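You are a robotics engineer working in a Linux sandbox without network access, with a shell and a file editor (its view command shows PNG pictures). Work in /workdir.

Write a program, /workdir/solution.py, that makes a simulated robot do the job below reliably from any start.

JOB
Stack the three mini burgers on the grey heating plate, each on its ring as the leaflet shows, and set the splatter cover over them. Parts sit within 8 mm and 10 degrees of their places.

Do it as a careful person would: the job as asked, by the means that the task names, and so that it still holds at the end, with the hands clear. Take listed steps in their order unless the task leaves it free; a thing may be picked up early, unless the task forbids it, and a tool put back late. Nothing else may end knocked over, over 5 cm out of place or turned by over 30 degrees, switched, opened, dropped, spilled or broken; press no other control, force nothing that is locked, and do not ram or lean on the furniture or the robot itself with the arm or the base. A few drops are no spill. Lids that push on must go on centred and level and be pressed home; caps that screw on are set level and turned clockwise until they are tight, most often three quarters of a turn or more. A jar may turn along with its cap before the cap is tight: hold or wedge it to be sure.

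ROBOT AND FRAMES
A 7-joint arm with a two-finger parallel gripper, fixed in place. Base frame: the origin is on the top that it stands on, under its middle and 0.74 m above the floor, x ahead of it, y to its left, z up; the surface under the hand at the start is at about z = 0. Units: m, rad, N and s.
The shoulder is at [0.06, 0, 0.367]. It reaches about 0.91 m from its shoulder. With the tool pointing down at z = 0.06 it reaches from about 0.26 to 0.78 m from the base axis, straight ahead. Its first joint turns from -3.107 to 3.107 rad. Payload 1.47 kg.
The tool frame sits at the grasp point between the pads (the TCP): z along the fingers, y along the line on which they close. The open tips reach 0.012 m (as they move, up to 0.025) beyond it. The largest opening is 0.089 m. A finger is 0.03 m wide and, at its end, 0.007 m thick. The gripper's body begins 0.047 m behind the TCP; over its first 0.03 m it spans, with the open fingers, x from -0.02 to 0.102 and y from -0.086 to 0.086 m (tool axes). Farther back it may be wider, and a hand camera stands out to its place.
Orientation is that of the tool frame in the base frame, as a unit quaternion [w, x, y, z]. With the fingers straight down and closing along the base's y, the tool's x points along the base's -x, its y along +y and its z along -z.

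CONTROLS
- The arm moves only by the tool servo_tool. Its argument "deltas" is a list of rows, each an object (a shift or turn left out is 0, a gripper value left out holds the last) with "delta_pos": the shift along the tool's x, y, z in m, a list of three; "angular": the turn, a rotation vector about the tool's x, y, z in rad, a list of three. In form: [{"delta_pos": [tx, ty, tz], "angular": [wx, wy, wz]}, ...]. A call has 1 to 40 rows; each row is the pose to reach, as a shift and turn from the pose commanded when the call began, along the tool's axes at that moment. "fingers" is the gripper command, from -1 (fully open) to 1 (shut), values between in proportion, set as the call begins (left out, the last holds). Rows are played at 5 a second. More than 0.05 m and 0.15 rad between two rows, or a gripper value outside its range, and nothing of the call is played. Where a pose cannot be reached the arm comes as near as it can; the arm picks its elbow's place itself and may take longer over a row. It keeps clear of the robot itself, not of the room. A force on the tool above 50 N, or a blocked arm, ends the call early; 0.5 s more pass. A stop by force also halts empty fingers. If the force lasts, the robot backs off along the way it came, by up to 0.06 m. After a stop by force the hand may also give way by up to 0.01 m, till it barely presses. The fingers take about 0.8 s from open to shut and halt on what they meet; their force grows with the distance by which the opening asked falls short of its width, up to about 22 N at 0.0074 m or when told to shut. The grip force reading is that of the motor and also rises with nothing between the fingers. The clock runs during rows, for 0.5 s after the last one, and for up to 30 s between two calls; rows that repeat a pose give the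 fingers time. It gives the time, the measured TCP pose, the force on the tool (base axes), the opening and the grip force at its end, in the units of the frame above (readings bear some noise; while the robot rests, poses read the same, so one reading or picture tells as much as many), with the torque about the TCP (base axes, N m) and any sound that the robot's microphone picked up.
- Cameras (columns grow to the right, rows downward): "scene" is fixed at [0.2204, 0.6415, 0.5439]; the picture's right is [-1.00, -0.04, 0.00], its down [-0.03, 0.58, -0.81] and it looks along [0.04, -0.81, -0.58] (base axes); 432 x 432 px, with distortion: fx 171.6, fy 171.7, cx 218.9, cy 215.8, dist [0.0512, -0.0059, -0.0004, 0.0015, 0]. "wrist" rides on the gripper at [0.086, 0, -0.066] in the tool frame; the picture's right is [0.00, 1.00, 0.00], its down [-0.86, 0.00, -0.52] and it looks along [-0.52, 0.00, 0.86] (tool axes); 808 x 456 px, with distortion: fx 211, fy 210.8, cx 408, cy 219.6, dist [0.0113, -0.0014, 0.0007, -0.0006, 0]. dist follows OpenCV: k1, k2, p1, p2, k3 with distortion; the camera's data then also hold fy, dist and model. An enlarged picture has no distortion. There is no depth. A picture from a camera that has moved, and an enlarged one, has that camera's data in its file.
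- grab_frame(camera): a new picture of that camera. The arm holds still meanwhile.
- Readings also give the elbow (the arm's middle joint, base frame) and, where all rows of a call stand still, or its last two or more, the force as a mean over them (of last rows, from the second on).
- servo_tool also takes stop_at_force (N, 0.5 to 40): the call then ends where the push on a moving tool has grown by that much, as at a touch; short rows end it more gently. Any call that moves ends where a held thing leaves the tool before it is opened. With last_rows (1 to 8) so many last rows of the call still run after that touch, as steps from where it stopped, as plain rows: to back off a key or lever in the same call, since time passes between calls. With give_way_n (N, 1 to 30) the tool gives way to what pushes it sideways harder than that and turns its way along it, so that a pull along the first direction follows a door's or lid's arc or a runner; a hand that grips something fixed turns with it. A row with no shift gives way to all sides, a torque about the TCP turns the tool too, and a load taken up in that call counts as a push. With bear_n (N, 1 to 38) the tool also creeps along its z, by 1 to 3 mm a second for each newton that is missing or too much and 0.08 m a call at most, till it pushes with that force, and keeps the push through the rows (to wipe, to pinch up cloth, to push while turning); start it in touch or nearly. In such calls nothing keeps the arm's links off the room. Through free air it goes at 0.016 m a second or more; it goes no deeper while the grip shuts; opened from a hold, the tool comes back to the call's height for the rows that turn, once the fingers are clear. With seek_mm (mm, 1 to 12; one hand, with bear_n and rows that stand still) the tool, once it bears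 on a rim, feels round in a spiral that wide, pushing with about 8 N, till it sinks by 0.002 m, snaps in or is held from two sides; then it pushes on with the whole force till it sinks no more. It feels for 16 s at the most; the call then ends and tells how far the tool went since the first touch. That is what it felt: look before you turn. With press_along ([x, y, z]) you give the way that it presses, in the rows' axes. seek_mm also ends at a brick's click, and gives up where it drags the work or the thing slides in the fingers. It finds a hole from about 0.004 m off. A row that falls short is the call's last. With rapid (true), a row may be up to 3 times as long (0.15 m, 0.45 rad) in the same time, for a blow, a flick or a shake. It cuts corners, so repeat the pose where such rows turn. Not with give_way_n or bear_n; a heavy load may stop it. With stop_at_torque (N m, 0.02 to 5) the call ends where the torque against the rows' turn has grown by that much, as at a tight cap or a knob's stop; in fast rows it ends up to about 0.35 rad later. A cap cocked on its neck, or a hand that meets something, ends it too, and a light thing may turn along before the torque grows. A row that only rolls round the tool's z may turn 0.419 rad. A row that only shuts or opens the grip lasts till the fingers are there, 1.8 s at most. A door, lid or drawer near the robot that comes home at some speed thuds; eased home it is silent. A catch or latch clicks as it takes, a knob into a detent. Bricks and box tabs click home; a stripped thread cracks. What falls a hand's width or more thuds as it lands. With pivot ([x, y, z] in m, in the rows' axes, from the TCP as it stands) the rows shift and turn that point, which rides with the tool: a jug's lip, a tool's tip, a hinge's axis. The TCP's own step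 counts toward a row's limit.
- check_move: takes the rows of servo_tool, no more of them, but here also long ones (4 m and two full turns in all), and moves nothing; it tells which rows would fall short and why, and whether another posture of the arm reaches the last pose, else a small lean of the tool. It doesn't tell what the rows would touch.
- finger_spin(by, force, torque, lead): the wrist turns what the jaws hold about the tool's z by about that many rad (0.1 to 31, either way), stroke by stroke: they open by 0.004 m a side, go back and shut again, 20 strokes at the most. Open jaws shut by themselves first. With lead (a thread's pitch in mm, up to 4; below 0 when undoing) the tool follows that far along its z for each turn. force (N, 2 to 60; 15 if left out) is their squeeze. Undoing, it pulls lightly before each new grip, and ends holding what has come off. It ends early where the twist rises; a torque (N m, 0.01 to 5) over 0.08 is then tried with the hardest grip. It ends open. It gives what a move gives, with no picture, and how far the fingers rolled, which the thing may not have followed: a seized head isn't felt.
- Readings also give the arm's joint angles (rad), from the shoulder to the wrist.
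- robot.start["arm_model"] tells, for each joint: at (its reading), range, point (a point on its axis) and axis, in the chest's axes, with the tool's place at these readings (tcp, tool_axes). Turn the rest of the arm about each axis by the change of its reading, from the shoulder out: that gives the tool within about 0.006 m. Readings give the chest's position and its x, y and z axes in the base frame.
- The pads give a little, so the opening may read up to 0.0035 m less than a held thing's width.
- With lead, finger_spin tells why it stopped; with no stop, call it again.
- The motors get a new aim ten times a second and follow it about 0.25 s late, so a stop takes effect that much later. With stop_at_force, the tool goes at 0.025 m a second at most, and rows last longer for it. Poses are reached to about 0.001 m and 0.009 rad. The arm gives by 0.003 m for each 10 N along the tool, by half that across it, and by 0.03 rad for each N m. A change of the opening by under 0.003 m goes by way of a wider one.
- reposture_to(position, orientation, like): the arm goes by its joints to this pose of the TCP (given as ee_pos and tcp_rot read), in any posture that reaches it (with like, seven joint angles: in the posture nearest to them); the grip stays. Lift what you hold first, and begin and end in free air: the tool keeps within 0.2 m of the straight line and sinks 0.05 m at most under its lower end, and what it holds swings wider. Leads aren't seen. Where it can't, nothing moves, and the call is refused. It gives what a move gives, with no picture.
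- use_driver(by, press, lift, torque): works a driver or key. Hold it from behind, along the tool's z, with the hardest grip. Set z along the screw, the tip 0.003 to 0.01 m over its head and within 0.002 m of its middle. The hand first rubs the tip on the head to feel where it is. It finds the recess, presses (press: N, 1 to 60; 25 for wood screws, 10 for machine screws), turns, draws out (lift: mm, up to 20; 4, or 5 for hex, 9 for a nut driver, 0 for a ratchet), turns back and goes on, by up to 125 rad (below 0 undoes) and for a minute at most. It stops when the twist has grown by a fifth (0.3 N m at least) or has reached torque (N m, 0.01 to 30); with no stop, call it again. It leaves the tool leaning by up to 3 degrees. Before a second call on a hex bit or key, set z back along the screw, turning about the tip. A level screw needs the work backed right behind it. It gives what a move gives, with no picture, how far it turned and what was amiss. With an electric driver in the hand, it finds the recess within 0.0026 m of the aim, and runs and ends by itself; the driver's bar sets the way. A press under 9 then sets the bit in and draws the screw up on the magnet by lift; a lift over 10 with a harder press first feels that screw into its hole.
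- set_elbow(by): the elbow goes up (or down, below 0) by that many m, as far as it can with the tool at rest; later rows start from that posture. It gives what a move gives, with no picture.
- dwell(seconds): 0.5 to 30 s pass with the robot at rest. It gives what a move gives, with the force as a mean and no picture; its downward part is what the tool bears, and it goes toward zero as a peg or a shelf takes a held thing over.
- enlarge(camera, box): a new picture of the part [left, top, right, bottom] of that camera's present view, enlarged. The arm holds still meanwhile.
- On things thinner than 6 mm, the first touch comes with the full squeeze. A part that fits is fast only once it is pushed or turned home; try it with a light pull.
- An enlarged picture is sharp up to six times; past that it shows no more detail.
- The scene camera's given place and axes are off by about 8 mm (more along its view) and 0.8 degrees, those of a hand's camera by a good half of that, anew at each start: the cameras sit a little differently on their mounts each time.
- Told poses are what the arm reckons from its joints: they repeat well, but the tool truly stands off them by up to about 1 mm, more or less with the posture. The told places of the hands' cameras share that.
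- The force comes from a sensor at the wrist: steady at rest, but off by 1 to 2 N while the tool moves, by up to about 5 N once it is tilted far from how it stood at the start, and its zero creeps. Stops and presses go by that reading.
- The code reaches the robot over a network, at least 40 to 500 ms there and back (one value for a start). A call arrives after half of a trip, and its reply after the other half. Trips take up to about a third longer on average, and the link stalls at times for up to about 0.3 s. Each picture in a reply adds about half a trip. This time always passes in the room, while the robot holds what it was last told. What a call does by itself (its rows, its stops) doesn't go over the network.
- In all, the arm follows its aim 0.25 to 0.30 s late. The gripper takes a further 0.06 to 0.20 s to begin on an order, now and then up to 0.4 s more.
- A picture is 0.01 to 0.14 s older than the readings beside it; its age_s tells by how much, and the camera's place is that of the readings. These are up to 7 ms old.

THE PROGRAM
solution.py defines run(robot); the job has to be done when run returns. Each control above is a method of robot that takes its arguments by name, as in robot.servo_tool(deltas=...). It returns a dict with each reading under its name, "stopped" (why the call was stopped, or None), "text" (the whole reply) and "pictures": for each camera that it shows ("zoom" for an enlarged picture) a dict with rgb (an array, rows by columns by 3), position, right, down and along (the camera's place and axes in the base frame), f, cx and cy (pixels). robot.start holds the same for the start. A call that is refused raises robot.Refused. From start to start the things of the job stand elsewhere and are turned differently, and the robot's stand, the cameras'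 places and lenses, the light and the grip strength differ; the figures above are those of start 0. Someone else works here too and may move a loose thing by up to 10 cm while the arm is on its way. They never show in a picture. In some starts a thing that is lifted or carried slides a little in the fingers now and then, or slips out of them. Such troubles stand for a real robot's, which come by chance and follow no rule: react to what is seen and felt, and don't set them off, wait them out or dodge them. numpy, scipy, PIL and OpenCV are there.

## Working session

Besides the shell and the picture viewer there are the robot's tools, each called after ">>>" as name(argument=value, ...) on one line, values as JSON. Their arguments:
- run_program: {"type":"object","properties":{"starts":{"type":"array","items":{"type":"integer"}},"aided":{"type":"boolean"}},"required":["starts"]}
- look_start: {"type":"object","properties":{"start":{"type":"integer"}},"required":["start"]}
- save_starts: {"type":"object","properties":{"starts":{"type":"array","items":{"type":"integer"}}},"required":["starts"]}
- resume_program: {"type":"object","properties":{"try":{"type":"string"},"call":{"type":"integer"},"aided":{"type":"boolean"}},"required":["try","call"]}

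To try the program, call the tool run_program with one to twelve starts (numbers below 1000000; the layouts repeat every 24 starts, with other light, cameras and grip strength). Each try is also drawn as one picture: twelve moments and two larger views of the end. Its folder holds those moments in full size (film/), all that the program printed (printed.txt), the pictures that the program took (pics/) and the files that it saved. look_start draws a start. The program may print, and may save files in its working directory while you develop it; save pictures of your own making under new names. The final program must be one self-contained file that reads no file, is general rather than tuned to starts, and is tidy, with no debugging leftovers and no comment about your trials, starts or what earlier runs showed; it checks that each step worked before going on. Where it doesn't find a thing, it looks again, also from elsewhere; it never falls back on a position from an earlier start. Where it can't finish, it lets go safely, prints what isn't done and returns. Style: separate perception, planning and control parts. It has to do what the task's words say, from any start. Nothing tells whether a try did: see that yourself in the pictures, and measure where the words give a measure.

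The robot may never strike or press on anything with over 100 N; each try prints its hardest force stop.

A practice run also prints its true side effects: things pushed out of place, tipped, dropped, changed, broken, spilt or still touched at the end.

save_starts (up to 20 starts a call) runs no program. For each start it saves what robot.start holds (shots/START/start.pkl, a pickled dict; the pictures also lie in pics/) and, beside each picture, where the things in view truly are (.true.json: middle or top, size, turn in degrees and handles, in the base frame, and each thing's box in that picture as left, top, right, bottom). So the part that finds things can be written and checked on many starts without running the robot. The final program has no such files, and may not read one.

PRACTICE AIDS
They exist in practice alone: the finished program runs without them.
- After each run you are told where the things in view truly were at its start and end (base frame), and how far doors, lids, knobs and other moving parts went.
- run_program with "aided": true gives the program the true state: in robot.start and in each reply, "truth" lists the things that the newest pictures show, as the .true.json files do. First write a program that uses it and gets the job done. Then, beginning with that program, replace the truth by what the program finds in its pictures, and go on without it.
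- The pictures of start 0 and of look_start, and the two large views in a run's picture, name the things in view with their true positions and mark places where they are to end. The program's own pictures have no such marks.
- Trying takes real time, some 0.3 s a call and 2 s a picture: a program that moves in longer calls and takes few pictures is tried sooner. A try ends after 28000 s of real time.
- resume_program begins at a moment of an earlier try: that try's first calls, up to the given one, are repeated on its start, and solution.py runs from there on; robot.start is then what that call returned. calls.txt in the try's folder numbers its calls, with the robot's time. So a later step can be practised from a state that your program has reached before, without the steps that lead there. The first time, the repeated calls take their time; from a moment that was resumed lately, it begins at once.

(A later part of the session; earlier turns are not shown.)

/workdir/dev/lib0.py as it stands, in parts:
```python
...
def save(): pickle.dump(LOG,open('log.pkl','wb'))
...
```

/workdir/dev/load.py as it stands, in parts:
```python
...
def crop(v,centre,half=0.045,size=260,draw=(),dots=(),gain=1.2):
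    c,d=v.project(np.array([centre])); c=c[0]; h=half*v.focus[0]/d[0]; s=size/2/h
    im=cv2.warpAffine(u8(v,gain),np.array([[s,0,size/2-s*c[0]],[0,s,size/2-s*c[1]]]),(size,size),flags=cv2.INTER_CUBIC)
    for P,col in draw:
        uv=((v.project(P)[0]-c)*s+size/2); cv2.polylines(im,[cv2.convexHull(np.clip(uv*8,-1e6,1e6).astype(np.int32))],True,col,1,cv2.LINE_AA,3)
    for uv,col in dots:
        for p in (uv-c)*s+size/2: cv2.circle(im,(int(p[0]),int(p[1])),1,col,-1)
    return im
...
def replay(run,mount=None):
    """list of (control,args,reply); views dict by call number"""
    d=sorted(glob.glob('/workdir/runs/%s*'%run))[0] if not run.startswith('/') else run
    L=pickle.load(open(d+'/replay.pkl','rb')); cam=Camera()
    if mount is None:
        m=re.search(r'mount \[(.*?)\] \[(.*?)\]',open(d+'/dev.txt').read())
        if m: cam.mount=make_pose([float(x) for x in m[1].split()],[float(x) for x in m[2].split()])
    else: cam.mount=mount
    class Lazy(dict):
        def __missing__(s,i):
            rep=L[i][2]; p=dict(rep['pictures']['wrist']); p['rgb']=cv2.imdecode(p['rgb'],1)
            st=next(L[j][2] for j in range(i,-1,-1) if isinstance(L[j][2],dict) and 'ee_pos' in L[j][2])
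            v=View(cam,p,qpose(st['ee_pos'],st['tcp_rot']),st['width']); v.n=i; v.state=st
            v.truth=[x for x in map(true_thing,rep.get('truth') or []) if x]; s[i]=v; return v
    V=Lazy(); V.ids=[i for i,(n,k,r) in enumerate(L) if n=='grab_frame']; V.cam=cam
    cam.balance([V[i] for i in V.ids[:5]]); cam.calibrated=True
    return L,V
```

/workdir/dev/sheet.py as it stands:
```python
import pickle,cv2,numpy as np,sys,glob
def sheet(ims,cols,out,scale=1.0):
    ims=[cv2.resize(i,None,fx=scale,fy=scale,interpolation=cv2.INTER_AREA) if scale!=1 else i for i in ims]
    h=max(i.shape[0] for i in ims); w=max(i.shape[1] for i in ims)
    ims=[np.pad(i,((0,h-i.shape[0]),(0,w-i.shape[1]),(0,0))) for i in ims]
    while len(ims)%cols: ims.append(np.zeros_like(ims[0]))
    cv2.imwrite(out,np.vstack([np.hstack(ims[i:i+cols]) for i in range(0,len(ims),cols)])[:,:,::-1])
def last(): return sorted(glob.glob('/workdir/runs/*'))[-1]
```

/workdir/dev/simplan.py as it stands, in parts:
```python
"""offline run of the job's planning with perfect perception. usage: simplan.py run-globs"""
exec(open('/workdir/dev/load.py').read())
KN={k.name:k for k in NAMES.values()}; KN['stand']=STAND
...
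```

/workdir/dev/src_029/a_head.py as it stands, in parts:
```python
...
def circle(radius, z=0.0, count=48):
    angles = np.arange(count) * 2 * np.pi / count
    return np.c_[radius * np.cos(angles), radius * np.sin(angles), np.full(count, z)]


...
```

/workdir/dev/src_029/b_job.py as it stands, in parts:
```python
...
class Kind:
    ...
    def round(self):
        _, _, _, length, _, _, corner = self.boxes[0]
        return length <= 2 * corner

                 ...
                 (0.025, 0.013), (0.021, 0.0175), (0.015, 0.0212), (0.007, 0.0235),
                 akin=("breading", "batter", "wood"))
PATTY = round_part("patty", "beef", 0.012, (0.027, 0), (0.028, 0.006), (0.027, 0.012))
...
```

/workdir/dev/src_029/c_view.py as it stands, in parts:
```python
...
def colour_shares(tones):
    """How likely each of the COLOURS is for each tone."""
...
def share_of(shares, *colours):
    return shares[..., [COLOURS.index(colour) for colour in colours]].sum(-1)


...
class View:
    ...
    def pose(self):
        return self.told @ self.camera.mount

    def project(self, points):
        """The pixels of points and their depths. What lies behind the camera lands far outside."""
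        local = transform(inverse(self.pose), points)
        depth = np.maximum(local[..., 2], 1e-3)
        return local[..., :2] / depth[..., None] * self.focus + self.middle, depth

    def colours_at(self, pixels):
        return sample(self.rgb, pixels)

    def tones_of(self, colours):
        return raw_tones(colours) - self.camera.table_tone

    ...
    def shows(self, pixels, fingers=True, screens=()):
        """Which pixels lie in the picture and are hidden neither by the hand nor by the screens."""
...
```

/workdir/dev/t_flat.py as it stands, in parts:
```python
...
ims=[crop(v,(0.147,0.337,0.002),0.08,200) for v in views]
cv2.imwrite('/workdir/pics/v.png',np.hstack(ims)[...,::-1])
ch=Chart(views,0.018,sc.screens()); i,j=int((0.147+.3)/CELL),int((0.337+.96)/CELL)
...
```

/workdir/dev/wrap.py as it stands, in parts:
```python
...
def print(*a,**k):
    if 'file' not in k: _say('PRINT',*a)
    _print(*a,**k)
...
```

>>> run_program(starts=[327,215,216,218,219,214,336,340], aided=true)

```text
start 327: the program ran to its end; ended at 281 s after 160 calls; force stops 0; side effects: none; picture: runs/030_start327/film.png
truly, at the start (base frame, m): heating plate middle [0.282, 0.141, 0.007], turned -96.0 degrees; mini bun base middle [0.175, 0.562, 0.018], turned 151.0 degrees; mini patty middle [0.575, -0.187, 0.006], turned -135.0 degrees; cheddar square middle [0.414, -0.258, 0.02], turned -90.0 degrees; tomato slice middle [0.269, -0.157, 0.015], turned -19.0 degrees; mini bun top middle [0.469, 0.588, 0.012], turned 173.0 degrees; mini bun base middle [0.097, 0.416, 0.018], turned -41.0 degrees; mini patty middle [0.431, -0.399, 0.006], turned -112.0 degrees; cheddar square middle [0.414, -0.17, 0.02], turned -90.0 degrees; mini patty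 middle [0.233, -0.37, 0.006], turned 86.0 degrees; mini bun top middle [0.387, 0.552, 0.012], turned -173.0 degrees; mini bun base middle [0.192, 0.401, 0.018], turned 18.0 degrees; chicken fillet middle [0.328, -0.082, 0.018], turned -90.0 degrees; cheddar square middle [0.414, -0.082, 0.02], turned -90.0 degrees; mini bun top middle [0.451, 0.467, 0.012], turned 175.0 degrees; splatter cover middle [0.452, 0.178, 0.051], turned -103.0 degrees
truly, at the end (base frame, m): heating plate middle [0.282, 0.141, 0.007], turned -96.0 degrees; mini bun base middle [0.175, 0.562, 0.018], turned 151.0 degrees; mini patty middle [0.575, -0.187, 0.006], turned -135.0 degrees; cheddar square middle [0.414, -0.258, 0.02], turned -90.0 degrees; tomato slice middle [0.269, -0.157, 0.015], turned -19.0 degrees; mini bun top middle [0.469, 0.588, 0.012], turned 173.0 degrees; mini bun base middle [0.097, 0.416, 0.018], turned -41.0 degrees; mini patty middle [0.431, -0.399, 0.006], turned -112.0 degrees; cheddar square middle [0.414, -0.17, 0.02], turned -90.0 degrees; mini patty middle [0.233, -0.37, 0.006], turned 86.0 degrees; mini bun top middle [0.378, 0.329, 0.011], turned 135.0 degrees; mini bun base middle [0.192, 0.402, 0.018], turned 17.0 degrees; chicken fillet middle [0.328, -0.082, 0.018], turned -90.0 degrees; onion ring middle [0.084, -0.216, 0.006], turned 4.0 degrees; cheddar square middle [0.414, -0.082, 0.02], turned -90.0 degrees; mini bun top middle [0.106, 0.306, 0.011], turned -125.0 degrees

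start 215: the program ran to its end; ended at 440 s after 281 calls; force stops 0; side effects: none; picture: runs/030_start215/film.png
truly, at the start (base frame, m): heating plate middle [0.238, 0.155, 0.007], turned -98.0 degrees; mini bun base middle [0.262, 0.187, 0.014], turned -160.0 degrees; mini patty middle [0.115, -0.32, 0.006], turned 99.0 degrees; cheddar square middle [0.414, -0.258, 0.02], turned -90.0 degrees; tomato slice middle [0.33, -0.228, 0.015], turned 149.0 degrees; mini bun top middle [0.295, 0.635, 0.018], turned 129.0 degrees; mini bun base middle [0.42, 0.46, 0.008], turned -65.0 degrees; mini patty middle [0.297, -0.362, 0.006], turned 129.0 degrees; cheddar square middle [0.414, -0.17, 0.02], turned -90.0 degrees; mini patty middle [0.208, -0.099, 0.016], turned -122.0 degrees; mini bun top middle [0.48, 0.365, 0.012], turned 147.0 degrees; mini bun base middle [0.16, 0.425, 0.018], turned 32.0 degrees; chicken fillet middle [0.314, -0.059, 0.018], turned 44.0 degrees; onion ring middle [0.493, -0.225, 0.006], turned -1.0 degrees; cheddar square middle [0.414, -0.082, 0.02], turned -90.0 degrees; mini bun top middle [0.15, 0.583, 0.022], turned -76.0 degrees
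truly, at the end (base frame, m): heating plate middle [0.238, 0.155, 0.007], turned -98.0 degrees; mini bun base middle [0.262, 0.187, 0.014], turned -160.0 degrees; mini patty middle [0.115, -0.32, 0.006], turned 99.0 degrees; cheddar square middle [0.414, -0.258, 0.02], turned -90.0 degrees; tomato slice middle [0.33, -0.228, 0.015], turned 149.0 degrees; mini bun top middle [0.295, 0.635, 0.018], turned 128.0 degrees; mini bun base middle [0.42, 0.46, 0.008], turned -65.0 degrees; mini patty middle [0.297, -0.362, 0.006], turned 129.0 degrees; cheddar square middle [0.414, -0.17, 0.02], turned -90.0 degrees; mini patty middle [0.208, -0.099, 0.016], turned -122.0 degrees; mini bun top middle [0.482, 0.364, 0.012], turned 165.0 degrees; mini bun base middle [0.157, 0.426, 0.018], turned 33.0 degrees; chicken fillet middle [0.314, -0.059, 0.018], turned 44.0 degrees; onion ring middle [0.493, -0.225, 0.006], turned -1.0 degrees; cheddar square middle [0.414, -0.082, 0.02], turned -90.0 degrees; mini bun top middle [0.201, 0.439, 0.031], turned -46.0 degrees

start 216: the program ran to its end; ended at 469 s after 282 calls; force stops 0; side effects: none; picture: runs/030_start216/film.png
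truly, at the start (base frame, m): heating plate middle [0.273, -0.2, 0.007], turned -90.0 degrees; mini bun base middle [0.201, 0.058, 0.018], turned -53.0 degrees; mini patty middle [0.234, -0.513, 0.016], turned -97.0 degrees; cheddar square middle [0.414, -0.608, 0.02], turned -90.0 degrees; tomato slice middle [0.435, -0.699, 0.005], turned -73.0 degrees; mini bun top middle [0.406, 0.161, 0.017], turned 80.0 degrees; mini bun base middle [0.524, 0.268, 0.008], turned 62.0 degrees; mini patty middle [0.558, -0.449, 0.006], turned 68.0 degrees; cheddar square middle [0.414, -0.52, 0.02], turned -90.0 degrees; mini patty middle [0.276, -0.401, 0.016], turned -161.0 degrees; mini bun top middle [0.433, 0.026, 0.012], turned 93.0 degrees; mini bun base middle [0.185, 0.306, 0.015], turned 153.0 degrees; chicken fillet middle [0.178, -0.3, 0.008], turned -145.0 degrees; onion ring middle [0.32, -0.683, 0.006], turned -179.0 degrees; cheddar square middle [0.414, -0.432, 0.02], turned -90.0 degrees; mini bun top middle [0.292, 0.02, 0.02], turned 167.0 degrees
truly, at the end (base frame, m): heating plate middle [0.273, -0.2, 0.007], turned -90.0 degrees; mini bun base middle [0.201, 0.058, 0.018], turned -53.0 degrees; mini patty middle [0.234, -0.513, 0.016], turned -97.0 degrees; cheddar square middle [0.414, -0.608, 0.02], turned -90.0 degrees; tomato slice middle [0.435, -0.699, 0.005], turned -73.0 degrees; mini bun top middle [0.406, 0.161, 0.017], turned 80.0 degrees; mini bun base middle [0.524, 0.268, 0.008], turned 62.0 degrees; mini patty middle [0.558, -0.449, 0.006], turned 68.0 degrees; cheddar square middle [0.414, -0.52, 0.02], turned -90.0 degrees; mini patty middle [0.276, -0.401, 0.016], turned -161.0 degrees; mini bun top middle [0.443, 0.027, 0.012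], turned 95.0 degrees; mini bun base middle [0.185, 0.306, 0.015], turned 153.0 degrees; chicken fillet middle [0.178, -0.3, 0.008], turned -145.0 degrees; onion ring middle [0.32, -0.683, 0.006], turned -179.0 degrees; cheddar square middle [0.414, -0.432, 0.02], turned -90.0 degrees; mini bun top middle [0.292, 0.02, 0.02], turned 167.0 degrees

start 218: the program ran to its end; ended at 359 s after 263 calls; force stops 0; side effects: none; picture: runs/030_start218/film.png
truly, at the start (base frame, m): heating plate middle [0.236, -0.125, 0.007], turned -90.0 degrees; mini bun base middle [0.295, 0.051, 0.018], turned 162.0 degrees; mini patty middle [0.29, -0.584, 0.016], turned 87.0 degrees; cheddar square middle [0.452, -0.551, 0.02], turned -86.0 degrees; tomato slice middle [0.088, -0.269, 0.005], turned -18.0 degrees; mini bun top middle [0.22, 0.216, 0.022], turned 162.0 degrees; mini bun base middle [0.425, 0.056, 0.008], turned 67.0 degrees; mini patty middle [0.302, -0.418, 0.016], turned -79.0 degrees; cheddar square middle [0.445, -0.463, 0.02], turned -86.0 degrees; mini patty middle [0.235, -0.131, 0.012], turned 122.0 degrees; mini bun top middle [0.434, 0.155, 0.012], turned -151.0 degrees; mini bun base middle [0.49, 0.308, 0.008], turned -157.0 degrees; chicken fillet middle [0.258, -0.235, 0.014], turned 90.0 degrees; onion ring middle [0.064, -0.483, 0.006], turned -86.0 degrees; cheddar square middle [0.439, -0.375, 0.02], turned -86.0 degrees; mini bun top middle [0.213, 0.348, 0.018], turned 76.0 degrees
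truly, at the end (base frame, m): heating plate middle [0.236, -0.125, 0.007], turned -90.0 degrees; mini bun base middle [0.295, 0.051, 0.018], turned 162.0 degrees; mini patty middle [0.29, -0.584, 0.016], turned 87.0 degrees; cheddar square middle [0.452, -0.551, 0.02], turned -86.0 degrees; tomato slice middle [0.088, -0.269, 0.005], turned -18.0 degrees; mini bun top middle [0.22, 0.216, 0.022], turned 162.0 degrees; mini bun base middle [0.425, 0.056, 0.008], turned 67.0 degrees; mini patty middle [0.302, -0.418, 0.016], turned -79.0 degrees; cheddar square middle [0.445, -0.463, 0.02], turned -86.0 degrees; mini patty middle [0.235, -0.131, 0.012], turned 122.0 degrees; mini bun top middle [0.437, 0.153, 0.012], turned -150.0 degrees; mini bun base middle [0.49, 0.308, 0.008], turned -157.0 degrees; chicken fillet middle [0.258, -0.235, 0.014], turned 90.0 degrees; onion ring middle [0.064, -0.483, 0.006], turned -86.0 degrees; cheddar square middle [0.439, -0.375, 0.02], turned -86.0 degrees; mini bun top middle [0.213, 0.348, 0.018], turned 76.0 degrees

start 219: the program ran to its end; ended at 458 s after 311 calls; force stops 0; side effects: none; picture: runs/030_start219/film.png
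truly, at the start (base frame, m): heating plate middle [0.275, 0.061, 0.007], turned -94.0 degrees; mini bun base middle [0.234, 0.286, 0.018], turned -90.0 degrees; mini patty middle [0.442, -0.446, 0.006], turned 70.0 degrees; cheddar square middle [0.414, -0.358, 0.02], turned -90.0 degrees; tomato slice middle [0.531, -0.373, 0.005], turned 64.0 degrees; mini bun top middle [0.467, 0.299, 0.012], turned -132.0 degrees; mini bun base middle [0.557, 0.425, 0.008], turned -82.0 degrees; mini patty middle [0.061, -0.27, 0.006], turned -156.0 degrees; cheddar square middle [0.414, -0.27, 0.02], turned -90.0 degrees; mini patty middle [0.191, -0.182, 0.014], turned 128.0 degrees; mini bun top middle [0.266, 0.061, 0.018], turned -79.0 degrees; mini bun base middle [0.241, 0.572, 0.008], turned 127.0 degrees; chicken fillet middle [0.55, -0.166, 0.008], turned -124.0 degrees; onion ring middle [0.316, -0.299, 0.016], turned 39.0 degrees; cheddar square middle [0.414, -0.182, 0.02], turned -90.0 degrees; mini bun top middle [0.362, 0.585, 0.012], turned 21.0 degrees
truly, at the end (base frame, m): heating plate middle [0.275, 0.061, 0.007], turned -94.0 degrees; mini bun base middle [0.233, 0.287, 0.018], turned -90.0 degrees; mini patty middle [0.442, -0.446, 0.006], turned 70.0 degrees; cheddar square middle [0.414, -0.358, 0.02], turned -90.0 degrees; tomato slice middle [0.531, -0.373, 0.005], turned 64.0 degrees; mini bun top middle [0.366, 0.324, 0.022], turned -136.0 degrees; mini bun base middle [0.557, 0.425, 0.008], turned -82.0 degrees; cheddar square middle [0.414, -0.27, 0.02], turned -90.0 degrees; mini patty middle [0.191, -0.182, 0.014], turned 128.0 degrees; mini bun top middle [0.266, 0.061, 0.018], turned -79.0 degrees; mini bun base middle [0.241, 0.572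, 0.008], turned 127.0 degrees; chicken fillet middle [0.55, -0.166, 0.008], turned -124.0 degrees; onion ring middle [0.316, -0.299, 0.016], turned 39.0 degrees; cheddar square middle [0.414, -0.182, 0.02], turned -90.0 degrees; mini bun top middle [0.445, 0.342, 0.011], turned -167.0 degrees; splatter cover middle [0.438, 0.074, 0.051], turned -102.0 degrees

start 214: the program ran to its end; ended at 414 s after 270 calls; force stops 0; side effects: none; picture: runs/030_start214/film.png
truly, at the start (base frame, m): heating plate middle [0.288, 0.156, 0.007], turned -85.0 degrees; mini bun base middle [0.16, 0.065, 0.008], turned 107.0 degrees; mini patty middle [0.2, -0.037, 0.016], turned -118.0 degrees; cheddar square middle [0.414, -0.258, 0.02], turned -90.0 degrees; tomato slice middle [0.551, -0.105, 0.005], turned -95.0 degrees; mini bun top middle [0.3, 0.268, 0.02], turned -113.0 degrees; mini bun base middle [0.147, 0.648, 0.018], turned 91.0 degrees; mini patty middle [0.057, -0.263, 0.006], turned -101.0 degrees; cheddar square middle [0.414, -0.17, 0.02], turned -90.0 degrees; mini patty middle [0.139, -0.352, 0.006], turned -170.0 degrees; mini bun top middle [0.141, 0.43, 0.022], turned -132.0 degrees; mini bun base middle [0.414, 0.539, 0.008], turned 37.0 degrees; chicken fillet middle [0.236, -0.199, 0.018], turned -13.0 degrees; onion ring middle [0.331, -0.089, 0.016], turned 161.0 degrees; cheddar square middle [0.414, -0.082, 0.02], turned -90.0 degrees; mini bun top middle [0.288, 0.42, 0.018], turned 70.0 degrees
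truly, at the end (base frame, m): heating plate middle [0.288, 0.156, 0.007], turned -85.0 degrees; mini bun base middle [0.16, 0.065, 0.008], turned 107.0 degrees; mini patty middle [0.2, -0.037, 0.016], turned -118.0 degrees; cheddar square middle [0.414, -0.258, 0.02], turned -90.0 degrees; tomato slice middle [0.551, -0.105, 0.005], turned -95.0 degrees; mini bun top middle [0.3, 0.268, 0.02], turned -113.0 degrees; mini patty middle [0.057, -0.263, 0.006], turned -101.0 degrees; cheddar square middle [0.414, -0.17, 0.02], turned -90.0 degrees; mini patty middle [0.139, -0.352, 0.006], turned -170.0 degrees; mini bun top middle [0.145, 0.428, 0.022], turned -75.0 degrees; mini bun base middle [0.414, 0.539, 0.008], turned 37.0 degrees; chicken fillet middle [0.236, -0.199, 0.018], turned -13.0 degrees; onion ring middle [0.331, -0.089, 0.016], turned 161.0 degrees; cheddar square middle [0.414, -0.082, 0.02], turned -90.0 degrees; mini bun top middle [0.288, 0.42, 0.018], turned 70.0 degrees; splatter cover middle [0.436, 0.152, 0.051], turned -90.0 degrees

start 336: the program ran to its end; ended at 456 s after 316 calls; force stops 0; side effects: none; picture: runs/030_start336/film.png
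truly, at the start (base frame, m): heating plate middle [0.273, -0.2, 0.007], turned -90.0 degrees; mini bun base middle [0.201, 0.058, 0.018], turned -53.0 degrees; mini patty middle [0.234, -0.513, 0.016], turned -97.0 degrees; cheddar square middle [0.414, -0.608, 0.02], turned -90.0 degrees; tomato slice middle [0.435, -0.699, 0.005], turned -73.0 degrees; mini bun top middle [0.406, 0.161, 0.017], turned 80.0 degrees; mini bun base middle [0.524, 0.268, 0.008], turned 62.0 degrees; mini patty middle [0.558, -0.449, 0.006], turned 68.0 degrees; cheddar square middle [0.414, -0.52, 0.02], turned -90.0 degrees; mini patty middle [0.276, -0.401, 0.016], turned -161.0 degrees; mini bun top middle [0.433, 0.026, 0.012], turned 93.0 degrees; mini bun base middle [0.185, 0.306, 0.015], turned 153.0 degrees; chicken fillet middle [0.178, -0.3, 0.008], turned -145.0 degrees; onion ring middle [0.32, -0.683, 0.006], turned -179.0 degrees; cheddar square middle [0.414, -0.432, 0.02], turned -90.0 degrees; mini bun top middle [0.292, 0.02, 0.02], turned 167.0 degrees
truly, at the end (base frame, m): heating plate middle [0.273, -0.2, 0.007], turned -90.0 degrees; mini bun base middle [0.201, 0.058, 0.018], turned -53.0 degrees; mini patty middle [0.234, -0.513, 0.016], turned -97.0 degrees; cheddar square middle [0.414, -0.608, 0.02], turned -90.0 degrees; tomato slice middle [0.435, -0.699, 0.005], turned -73.0 degrees; mini bun top middle [0.406, 0.161, 0.017], turned 80.0 degrees; mini bun base middle [0.524, 0.268, 0.008], turned 62.0 degrees; mini patty middle [0.558, -0.449, 0.006], turned 68.0 degrees; cheddar square middle [0.414, -0.52, 0.02], turned -90.0 degrees; mini patty middle [0.276, -0.401, 0.016], turned -161.0 degrees; mini bun top middle [0.43, 0.023, 0.012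], turned 55.0 degrees; mini bun base middle [0.185, 0.306, 0.015], turned 153.0 degrees; chicken fillet middle [0.178, -0.3, 0.008], turned -145.0 degrees; onion ring middle [0.32, -0.683, 0.006], turned -179.0 degrees; cheddar square middle [0.414, -0.432, 0.02], turned -90.0 degrees; mini bun top middle [0.292, 0.02, 0.02], turned 167.0 degrees

start 340: the program ran to its end; ended at 491 s after 306 calls; force stops 0; side effects: none; picture: runs/030_start340/film.png
truly, at the start (base frame, m): heating plate middle [0.289, -0.061, 0.007], turned -89.0 degrees; mini bun base middle [0.52, 0.214, 0.008], turned 59.0 degrees; mini patty middle [0.127, -0.238, 0.006], turned -171.0 degrees; cheddar square middle [0.414, -0.458, 0.02], turned -90.0 degrees; tomato slice middle [0.247, -0.501, 0.015], turned -96.0 degrees; mini bun top middle [0.428, 0.128, 0.012], turned -1.0 degrees; mini bun base middle [0.211, 0.452, 0.008], turned 77.0 degrees; mini patty middle [0.268, -0.042, 0.012], turned -62.0 degrees; cheddar square middle [0.414, -0.37, 0.02], turned -90.0 degrees; mini patty middle [0.353, -0.575, 0.006], turned 116.0 degrees; mini bun top middle [0.137, 0.298, 0.022], turned 133.0 degrees; mini bun base middle [0.351, 0.141, 0.008], turned -176.0 degrees; chicken fillet middle [0.491, -0.341, 0.008], turned -25.0 degrees; onion ring middle [0.208, -0.418, 0.016], turned -38.0 degrees; cheddar square middle [0.414, -0.282, 0.02], turned -90.0 degrees; mini bun top middle [0.295, 0.41, 0.02], turned 121.0 degrees
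truly, at the end (base frame, m): heating plate middle [0.289, -0.061, 0.007], turned -89.0 degrees; mini bun base middle [0.52, 0.214, 0.008], turned 59.0 degrees; mini patty middle [0.127, -0.238, 0.006], turned -171.0 degrees; cheddar square middle [0.414, -0.458, 0.02], turned -90.0 degrees; tomato slice middle [0.247, -0.501, 0.015], turned -96.0 degrees; mini bun top middle [0.432, 0.127, 0.012], turned -4.0 degrees; mini bun base middle [0.211, 0.452, 0.008], turned 77.0 degrees; mini patty middle [0.268, -0.042, 0.012], turned -62.0 degrees; cheddar square middle [0.414, -0.37, 0.02], turned -90.0 degrees; mini patty middle [0.353, -0.575, 0.006], turned 116.0 degrees; mini bun top middle [0.34, 0.24, 0.012], turned -86.0 degrees; mini bun base middle [0.351, 0.141, 0.008], turned -176.0 degrees; chicken fillet middle [0.491, -0.341, 0.008], turned -25.0 degrees; onion ring middle [0.208, -0.418, 0.016], turned -38.0 degrees; cheddar square middle [0.414, -0.282, 0.02], turned -90.0 degrees; mini bun top middle [0.295, 0.41, 0.02], turned 121.0 degrees
Setting down failed: the hand does not get where it should.
```

```bash
cd /workdir; for g in 0.0025 0.0012 0.0002; do grep -H "TRIAL gap $g" runs/030_*/dev.txt | sed 's/runs.030_start//; s/.dev.txt: */ t/; s/TRIAL//'; echo; done; grep -H "TROUBLE" runs/030_*/dev.txt | cut -c10-; grep -h -B3 "LOST" runs/030_start327/dev.txt | cut -c1-170 | head -30
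```

```text
214 t77.7  gap 0.0025 z0 24.0 k 6 held 0.1/1/0.8 0.1/3/1.4 0.4/4/1.2
214 t201.1  gap 0.0025 z0 24.4 k 6 held 0.2/2/1.1 0.2/4/0.8 0.3/5/1.1
214 t323.0  gap 0.0025 z0 25.1 k 6 held -0.1/1/0.6 -0.6/3/0.9 -0.6/3/1.4
215 t82.3  gap 0.0025 z0 24.0 k 6 held 0.4/1/1.2 0.5/4/1.3 1.1/3/1.3
215 t202.3  gap 0.0025 z0 23.2 k 6 held 0.6/1/0.5 0.1/3/0.7 0.5/3/0.9
215 t324.1  gap 0.0025 z0 24.9 k 6 held 0.1/2/1.1 0.2/4/0.8 0.6/3/0.5
216 t87.7  gap 0.0025 z0 24.0 k 6 held 0.2/3/1.4 0.5/3/1.4 0.8/5/1.1
216 t224.4  gap 0.0025 z0 24.6 k 6 held 0.6/3/1.0 0.7/4/1.4 0.9/6/1.3
216 t363.4  gap 0.0025 z0 24.5 k 6 held 0.5/3/1.2 0.9/3/1.3 1.3/5/1.0
218 t71.6  gap 0.0025 z0 23.7 k 6 held 0.7/0/1.0 0.2/4/1.2 1.1/3/1.0
218 t179.0  gap 0.0025 z0 24.4 k 6 held 0.6/0/0.9 -0.3/4/1.1 0.3/2/0.9
218 t281.3  gap 0.0025 z0 24.6 k 6 held 0.5/0/1.3 -0.4/4/1.0 0.4/2/1.2
219 t78.3  gap 0.0025 z0 24.1 k 5 LOST -0.2/2/0.5 -0.4/4/0.7
219 t272.0  gap 0.0025 z0 23.6 k 6 held 0.0/1/0.7 -0.3/3/0.5 0.4/2/0.8
219 t378.7  gap 0.0025 z0 24.0 k 6 held -0.3/2/0.7 -0.2/3/0.7 2.1/1/1.3
327 t76.6  gap 0.0025 z0 25.1 k 6 held 0.4/1/0.8 0.2/3/1.4 0.2/4/0.5
336 t73.9  gap 0.0025 z0 24.1 k 6 held -0.1/3/0.5 0.3/3/0.6 0.6/4/1.2
336 t217.8  gap 0.0025 z0 24.3 k 6 held -0.0/3/1.2 0.3/3/1.1 0.5/5/1.3
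336 t349.6  gap 0.0025 z0 24.6 k 6 held 0.1/3/1.0 0.6/3/0.7 0.6/5/0.6
340 t78.6  gap 0.0025 z0 24.7 k 6 held 0.4/2/1.3 -0.1/5/1.3 0.3/5/0.8
340 t200.9  gap 0.0025 z0 24.1 k 6 held 0.1/1/0.7 -0.1/4/1.3 0.8/3/0.9
340 t335.8  gap 0.0025 z0 24.7 k 6 held -0.3/4/0.9 -0.3/6/1.0 0.1/5/0.5

214 t121.1  gap 0.0012 z0 23.1 k 6 held -0.2/2/0.9 1.7/0/0.9 2.2/1/0.8
214 t244.7  gap 0.0012 z0 22.7 k 6 held -0.3/1/0.9 -0.3/2/1.1 -0.3/3/0.8
214 t365.6  gap 0.0012 z0 23.1 k 6 held -0.4/2/0.7 -0.5/3/0.7 -0.1/3/0.9
215 t119.5  gap 0.0012 z0 23.2 k 6 held 0.4/0/1.0 0.4/3/1.2 1.0/2/0.6
215 t241.9  gap 0.0012 z0 22.7 k 6 held 0.0/2/0.5 -0.1/3/1.1 1.7/1/0.5
215 t362.7  gap 0.0012 z0 23.3 k 6 held -0.2/2/1.4 0.1/4/1.0 0.5/3/1.1
216 t132.3  gap 0.0012 z0 23.2 k 6 held 0.3/3/0.8 0.7/4/1.7 1.2/6/1.2
216 t268.8  gap 0.0012 z0 23.2 k 6 held 0.1/4/0.7 0.6/4/1.1 1.0/5/1.0
216 t410.0  gap 0.0012 z0 22.9 k 6 held 0.4/3/1.4 0.7/4/1.8 1.2/5/1.4
218 t103.7  gap 0.0012 z0 23.7 k 6 held 0.9/0/1.3 0.4/4/1.2 1.0/3/0.9
218 t213.6  gap 0.0012 z0 23.3 k 6 held 0.5/0/0.7 -0.4/4/1.4 0.3/3/1.2
218 t316.7  gap 0.0012 z0 22.6 k 6 held 0.3/0/1.2 -0.4/4/1.0 -0.1/3/1.2
219 t310.1  gap 0.0012 z0 23.4 k 6 held -0.0/1/1.5 2.4/2/1.7 3.1/3/1.6
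219 t411.8  gap 0.0012 z0 23.3 k 6 held 0.2/2/0.7 0.3/5/0.8 0.8/4/1.4
327 t124.5  gap 0.0012 z0 22.8 k 6 LOST 0.3/2/1.2 0.6/3/1.1
336 t115.9  gap 0.0012 z0 22.9 k 6 held -0.0/4/1.0 0.3/4/1.0 0.5/5/0.9
336 t261.3  gap 0.0012 z0 23.6 k 6 held 0.3/3/0.8 0.4/3/0.9 0.5/5/1.0
336 t392.9  gap 0.0012 z0 23.1 k 6 held -0.0/1/0.8 -0.4/2/1.0 -0.6/4/0.6
340 t116.7  gap 0.0012 z0 23.5 k 6 held 0.8/0/1.3 -0.5/5/1.2 1.0/3/1.1
340 t242.8  gap 0.0012 z0 23.1 k 6 held 0.4/2/1.4 -0.0/5/1.2 0.1/6/0.9
340 t381.4  gap 0.0012 z0 23.5 k 6 held -0.6/5/0.5 -0.3/5/0.8 -0.0/5/1.1

214 t159.6  gap 0.0002 z0 22.4 k 6 held 0.4/2/0.8 0.3/4/1.2 0.6/5/1.0
214 t286.0  gap 0.0002 z0 22.2 k 6 held -0.4/1/0.7 -0.2/2/0.8 -0.1/3/0.5
214 t405.4  gap 0.0002 z0 22.5 k 6 held 0.2/2/0.8 0.5/3/1.4 0.7/5/0.7
215 t158.9  gap 0.0002 z0 22.5 k 6 held 0.4/1/0.9 0.5/4/1.0 1.2/3/1.0
215 t281.6  gap 0.0002 z0 22.5 k 6 held 0.4/1/1.1 0.7/2/0.7 1.0/2/1.1
215 t407.2  gap 0.0002 z0 22.3 k 5 LOST -0.0/3/0.9 0.0/4/1.0
216 t179.9  gap 0.0002 z0 22.5 k 6 held 0.0/4/0.8 0.4/4/1.0 0.6/5/0.8
216 t317.0  gap 0.0002 z0 22.3 k 6 held 0.3/4/0.7 0.7/4/1.4 0.3/7/1.4
216 t456.8  gap 0.0002 z0 22.2 k 6 held 0.5/3/1.1 -0.0/5/1.1 0.5/5/0.7
218 t141.4  gap 0.0002 z0 22.1 k 6 held 0.6/0/0.8 -0.1/4/1.0 0.2/4/1.4
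218 t246.8  gap 0.0002 z0 22.2 k 6 held 0.5/0/1.4 -0.2/4/0.7 0.2/3/0.5
218 t350.4  gap 0.0002 z0 22.5 k 6 held 0.4/0/0.7 -0.4/4/0.8 -0.0/4/1.2
219 t207.2  gap 0.0002 z0 23.7 k 1 LOST 1.2/7/0.8
219 t343.3  gap 0.0002 z0 22.4 k 6 held 0.2/2/1.5 0.4/4/0.9 1.7/2/0.7
219 t449.3  gap 0.0002 z0 22.7 k 6 held 0.2/3/1.2 0.5/5/0.9 1.0/5/1.8
327 t226.3  gap 0.0002 z0 22.5 k 5 LOST 0.1/1/1.0 0.4/3/0.7
336 t301.6  gap 0.0002 z0 22.5 k 6 held 0.2/3/0.8 0.1/3/1.4 -0.1/5/0.8
340 t156.9  gap 0.0002 z0 22.3 k 6 held 0.4/3/0.8 0.3/5/0.7 1.7/3/1.1
340 t287.1  gap 0.0002 z0 22.4 k 6 held 0.3/1/0.9 -0.2/4/1.1 0.1/5/1.5
340 t481.8  gap 0.0002 z0 22.2 k 6 held 0.7/2/0.5 0.6/4/1.2 0.8/5/0.9

start215/dev.txt: 407.2 TROUBLE the bun top is not in the hand
start219/dev.txt:  78.3 TROUBLE the bun top is not in the hand
start219/dev.txt: 138.4 TROUBLE the bun top is not where it was
start219/dev.txt: 207.2 TROUBLE the bun top is not in the hand
start327/dev.txt: 124.5 TROUBLE the bun top is not in the hand
start327/dev.txt: 226.3 TROUBLE the bun top is not in the hand
start336/dev.txt: 148.7 TROUBLE the bun top is not in the hand
start336/dev.txt: 426.9 TROUBLE the bun top is not in the hand
start340/dev.txt: 391.6 TROUBLE the hand does not get where it should
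 110.3 #65 held [-0.5 -0.3 23.4] w 0.0516 g 1.1 at [0.1382 0.4128 0.1385] tilt 3 ERR [ 0.2 -0.2 -0.5] true tilt 0 sup 0.93 sight 0.45
 117.1 #68 STOP reposture_to the held thing left the tool; the commanded pose is now the measured one None [3.5, -2.6, 0.5]
 124.5 let go twist 0.31 [ 0.79  0.27  0.02  2.27 -0.01  0.61 -0.31] [0.2, 0.0, 0.1]
 124.5 TRIAL gap 0.0012 z0 22.8 k 6 LOST 0.3/2/1.2 0.6/3/1.1
--
 213.7 #123 held [-0.3 -0.6 22.9] w 0.0524 g 0.7 at [0.2037 0.3946 0.1393] tilt 3 ERR [-0.3 -0.4  0.3] true tilt 0 sup 0.87 sight 0.47
 218.9 #125 STOP reposture_to the held thing left the tool; the commanded pose is now the measured one None [-0.3, 0.1, 0.1]
 226.3 let go twist -0.50 [ 1.17  0.16  0.05  2.43 -0.02  0.55  0.51] [-0.6, 0.5, -0.3]
 226.3 TRIAL gap 0.0002 z0 22.5 k 5 LOST 0.1/1/1.0 0.4/3/0.7
```

```bash
cd /workdir; cat > /tmp/t.py <<'EOF'
exec(open('/workdir/dev/load.py').read())
ims=[]
for run in ('030_start327','030_start219','029_start327','030_start215','030_start340'):
    L,V=replay(run); seen={}
    for i in V.ids:
        for t in L[i][2].get('truth') or []:
            if t['name']=='mini bun top' and t['tilt']>40:
                seen.setdefault((tuple(np.round(t['centre'],2))),[]).append((i,t))
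    for k,v in seen.items():
        print(run,k,v[0][1],[i for i,_ in v])
        c=np.array(v[0][1]['centre'])
        vs=sorted((V[i] for i,_ in v),key=lambda w:np.linalg.norm(w.pose[:3,3]-c))[:6]
        row=[crop(w,c,0.05,200) for w in vs]; row+=[row[0]*0]*(6-len(row)); ims.append(np.hstack(row))
cv2.imwrite('/workdir/pics/v.png',np.vstack(ims)[...,::-1])
EOF
python /tmp/t.py
```

```text
030_start327 (np.float64(0.38), np.float64(0.33), np.float64(0.01)) {'name': 'mini bun top', 'centre': [0.378, 0.329, 0.011], 'size': [0.056, 0.056, 0.024], 'yaw': 135.0, 'tilt': 169, 'foot_top_z': [-0.008, 0.03]} [77, 79, 81, 83, 85, 88, 90, 92, 94, 96, 98, 100, 103, 109, 112, 119, 123, 134, 136, 138, 140, 142, 145, 147, 149, 151, 153, 155, 157, 160]
030_start327 (np.float64(0.11), np.float64(0.31), np.float64(0.01)) {'name': 'mini bun top', 'centre': [0.106, 0.306, 0.011], 'size': [0.056, 0.056, 0.024], 'yaw': -125.0, 'tilt': 169, 'foot_top_z': [-0.008, 0.03]} [134, 136, 138, 140, 142, 145, 147, 149, 151, 153, 155, 157, 160]
030_start219 (np.float64(0.43), np.float64(0.33), np.float64(0.01)) {'name': 'mini bun top', 'centre': [0.433, 0.326, 0.012], 'size': [0.056, 0.056, 0.024], 'yaw': 178.0, 'tilt': 173, 'foot_top_z': [-0.005, 0.029]} [48, 50, 52, 54, 56, 59, 61, 63, 65, 67, 71, 74, 78, 81, 85, 88, 90, 92, 94, 96, 99, 101, 103, 105, 107, 111, 113, 116]
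030_start219 (np.float64(0.44), np.float64(0.33), np.float64(0.01)) {'name': 'mini bun top', 'centre': [0.435, 0.327, 0.011], 'size': [0.056, 0.056, 0.024], 'yaw': 178.0, 'tilt': 169, 'foot_top_z': [-0.008, 0.03]} [122]
030_start219 (np.float64(0.44), np.float64(0.34), np.float64(0.01)) {'name': 'mini bun top', 'centre': [0.445, 0.342, 0.011], 'size': [0.056, 0.056, 0.024], 'yaw': -167.0, 'tilt': 169, 'foot_top_z': [-0.008, 0.03]} [132, 134, 136, 138, 140, 143, 145, 147, 149, 151, 154, 161, 165, 169, 171, 176, 178, 181, 188, 193, 197, 199, 204, 206, 209, 215, 219, 223, 225, 230, 232, 235, 242, 246, 251, 253, 258, 260, 263, 269, 273, 277, 279, 284, 286, 289, 295, 299, 304, 306, 311]
029_start327 (np.float64(0.37), np.float64(0.11), np.float64(0.02)) {'name': 'mini bun top', 'centre': [0.37, 0.106, 0.018], 'size': [0.056, 0.056, 0.024], 'yaw': 119.0, 'tilt': 143, 'foot_top_z': [-0.015, 0.051]} [331, 333, 335, 337, 339, 342, 344, 346, 348, 350, 353, 360, 365, 367, 370, 372, 374, 376, 378, 381, 383, 385, 387, 389, 392, 394, 396, 398, 400, 403, 405, 407, 409, 412, 415, 417, 419, 421, 423, 426, 428, 430, 432, 434, 437, 439, 441, 443, 445, 448, 450, 452, 454, 456, 459, 461, 463, 465, 467, 470, 472, 474, 476, 478, 481, 483, 485, 487, 489, 492, 494, 496, 498, 507]
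```

View /workdir/pics/v.png

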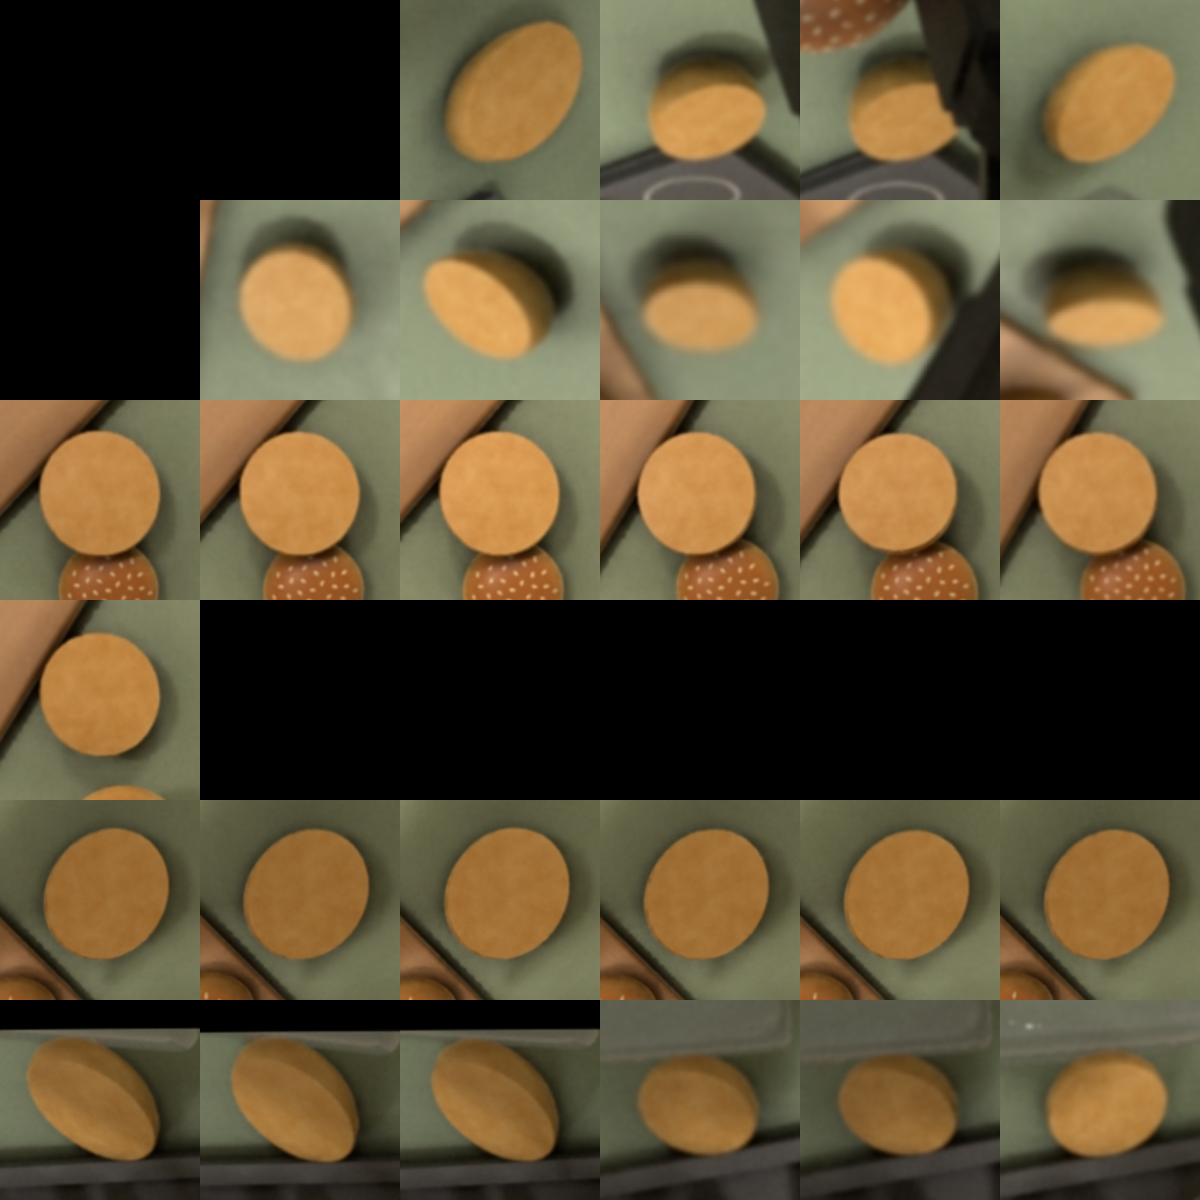

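```bash
cd /workdir && cat > dev/t_face.py <<'EOF'
exec(open('/workdir/dev/load.py').read())
rows=[]
for run in sys.argv[1:]:
  for d in sorted(glob.glob('/workdir/runs/%s*'%run)):
    L,V=replay(d)
    for i in V.ids[::1 if any(t['tilt']>40 for j in V.ids[-3:] for t in L[j][2].get('truth') or []) else 3]:
        T=[t for t in L[i][2].get('truth') or [] if t['name']=='mini bun top' and t['centre'][2]<0.03]
        if not T: continue
        v=V[i]
        for t in T:
            c=np.array(t['centre']); pts=np.vstack([circle(r,0.008,int(r*2500)) for r in (.003,.006,.009,.012,.015)])+c
            px,dep=v.project(pts); ray=v.pose[:3,3]-c; dist=np.linalg.norm(ray)
            if not v.shows(px[None]).all() or ray[2]/dist<0.6: continue
            tones=v.tones_of(v.colours_at(px[None]))[0]; sh=colour_shares(tones).mean(0)
            if share_of(sh,'crust','breading','batter','wood')<0.6: continue
            rows.append((int(d.split('start')[1]),t['tilt']>90,dist,*np.median(tones,0),*(np.percentile(tones,90,axis=0)-np.percentile(tones,10,axis=0)),*[share_of(sh,k) for k in ('crust','breading','batter','wood')]))
    V.clear()
R=np.array(rows); np.save('/tmp/face.npy',R); np.set_printoptions(precision=3)
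for s in np.unique(R[:,0]):
  for f in (0,1):
    for near in (1,0):
        m=(R[:,0]==s)&(R[:,1]==f)&((R[:,2]<0.27)==near)
        if m.sum(): print(int(s),'flip' if f else 'up  ','near' if near else 'far ',m.sum(),np.median(R[m,3:],0))
EOF
python dev/t_face.py 030_start327 030_start219 029_start327 029_start33
```

```text
219 up   near 39 [ 0.484  0.327 -0.361  0.167  0.342  0.365  0.698  0.141  0.     0.14 ]
219 up   far  39 [ 0.484  0.355 -0.346  0.09   0.262  0.246  0.887  0.082  0.     0.016]
219 flip near 44 [ 0.357  0.396 -0.14   0.027  0.063  0.06   0.77   0.001  0.056  0.008]
219 flip far  11 [0.351 0.344 0.01  0.022 0.049 0.055 0.512 0.001 0.053 0.049]
327 up   near 31 [ 0.467  0.284 -0.205  0.172  0.329  0.361  0.701  0.132  0.     0.144]
327 up   far  32 [ 0.47   0.327 -0.178  0.075  0.217  0.209  0.913  0.043  0.     0.02 ]
327 flip near 18 [ 0.358  0.372 -0.008  0.027  0.077  0.202  0.635  0.001  0.053  0.022]
327 flip far  11 [0.322 0.203 0.161 0.018 0.03  0.037 0.05  0.    0.013 0.831]
330 up   near 3 [ 0.485  0.316 -0.191  0.177  0.376  0.353  0.655  0.198  0.     0.139]
330 up   far  9 [ 0.473  0.339 -0.1    0.091  0.238  0.25   0.885  0.061  0.     0.026]
331 up   near 7 [ 0.515  0.385 -0.478  0.157  0.305  0.321  0.729  0.164  0.     0.13 ]
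331 up   far  4 [ 0.457  0.254 -0.184  0.089  0.245  0.215  0.904  0.026  0.     0.061]
332 up   near 3 [ 0.484  0.391 -0.189  0.133  0.295  0.296  0.677  0.16   0.     0.123]
332 up   far  4 [ 0.472  0.351 -0.194  0.052  0.142  0.161  0.939  0.044  0.     0.019]
333 up   near 7 [ 0.5    0.395 -0.432  0.154  0.273  0.317  0.7    0.163  0.     0.106]
333 up   far  1 [ 0.448  0.209 -0.052  0.077  0.218  0.237  0.969  0.017  0.     0.011]
334 up   near 8 [ 0.445  0.227 -0.099  0.158  0.304  0.33   0.742  0.071  0.     0.153]
334 up   far  3 [ 0.458  0.295 -0.1    0.077  0.258  0.206  0.858  0.043  0.     0.016]
335 up   near 3 [ 0.479  0.358 -0.203  0.149  0.315  0.3    0.691  0.108  0.     0.197]
335 up   far  4 [ 0.475  0.358 -0.153  0.075  0.208  0.204  0.899  0.081  0.     0.023]
```

```bash
cd /workdir && python - <<'EOF'
import numpy as np
np.set_printoptions(precision=3,suppress=True,linewidth=170)
R=np.load('/tmp/face.npy')
for f in (0,1):
    m=R[:,1]==f; print(f,m.sum())
    for c,n in ((3,'rg'),(4,'gb'),(5,'l'),(6,'rg spread'),(7,'gb spread')): print('  ',n,np.percentile(R[m,c],[0,2,10,50,90,98,100]))
m=(R[:,1]==0)&((R[:,3]<0.43)|(R[:,6]<0.05)); print(R[m][:,[0,2,3,4,5,6,7,8]])
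m=(R[:,1]==1)&((R[:,3]>0.38)|(R[:,6]>0.04)); print(R[m][:,[0,2,3,4,5,6,7,8]])
EOF
grep -c . /dev/null; grep "SURVEY" runs/030_start327/dev.txt runs/030_start219/dev.txt | cut -c1-60
```

```text
0 197
   rg [0.416 0.427 0.441 0.477 0.516 0.546 0.554]
   gb [0.145 0.182 0.215 0.326 0.43  0.486 0.508]
   l [-0.782 -0.573 -0.508 -0.253 -0.092 -0.017  0.035]
   rg spread [0.03  0.037 0.063 0.124 0.186 0.215 0.309]
   gb spread [0.078 0.09  0.18  0.277 0.378 0.423 0.49 ]
1 84
   rg [0.316 0.319 0.323 0.356 0.36  0.366 0.368]
   gb [0.193 0.199 0.221 0.37  0.403 0.407 0.409]
   l [-0.265 -0.255 -0.201 -0.013  0.112  0.233  0.283]
   rg spread [0.013 0.015 0.018 0.027 0.029 0.033 0.035]
   gb spread [0.026 0.027 0.032 0.062 0.079 0.083 0.085]
[[327.      0.744   0.425   0.171  -0.11    0.093   0.24    0.249]
 [327.      0.539   0.479   0.37   -0.253   0.038   0.096   0.173]
 [327.      0.567   0.498   0.395  -0.443   0.042   0.094   0.167]
 [327.      0.586   0.477   0.369  -0.239   0.031   0.09    0.127]
 [327.      0.567   0.493   0.395  -0.423   0.048   0.078   0.178]
 [327.      0.587   0.482   0.376  -0.278   0.047   0.095   0.161]
 [219.      0.611   0.488   0.387  -0.285   0.037   0.081   0.094]
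 [327.      0.744   0.422   0.183  -0.125   0.11    0.242   0.255]
 [327.      0.586   0.479   0.364  -0.2     0.03    0.078   0.144]
 [327.      0.539   0.479   0.37   -0.212   0.033   0.108   0.185]
 [327.      0.251   0.429   0.185  -0.095   0.116   0.232   0.223]
 [330.      0.558   0.483   0.391  -0.343   0.042   0.125   0.17 ]
 [330.      0.736   0.427   0.167  -0.093   0.066   0.188   0.168]
 [330.      0.41    0.43    0.198   0.035   0.116   0.249   0.282]
 [332.      0.574   0.481   0.384  -0.292   0.036   0.09    0.144]
 [332.      0.639   0.478   0.369  -0.253   0.045   0.094   0.103]
 [334.      0.244   0.425   0.19   -0.018   0.149   0.304   0.254]
 [334.      0.15    0.416   0.145  -0.114   0.168   0.293   0.394]]
[]
0
runs/030_start327/dev.txt:  35.8 SURVEY 15 plate at [0.2818 
runs/030_start327/dev.txt: 177.4 SURVEY 15 plate at [0.2818 
runs/030_start327/dev.txt: 280.8 SURVEY 15 plate at [0.2817 
runs/030_start219/dev.txt:  37.2 SURVEY 15 plate at [0.2749 
runs/030_start219/dev.txt: 105.9 SURVEY 15 plate at [0.2748 
runs/030_start219/dev.txt: 168.3 SURVEY 15 plate at [0.2747 
runs/030_start219/dev.txt: 233.8 SURVEY 15 plate at [0.2748 
```

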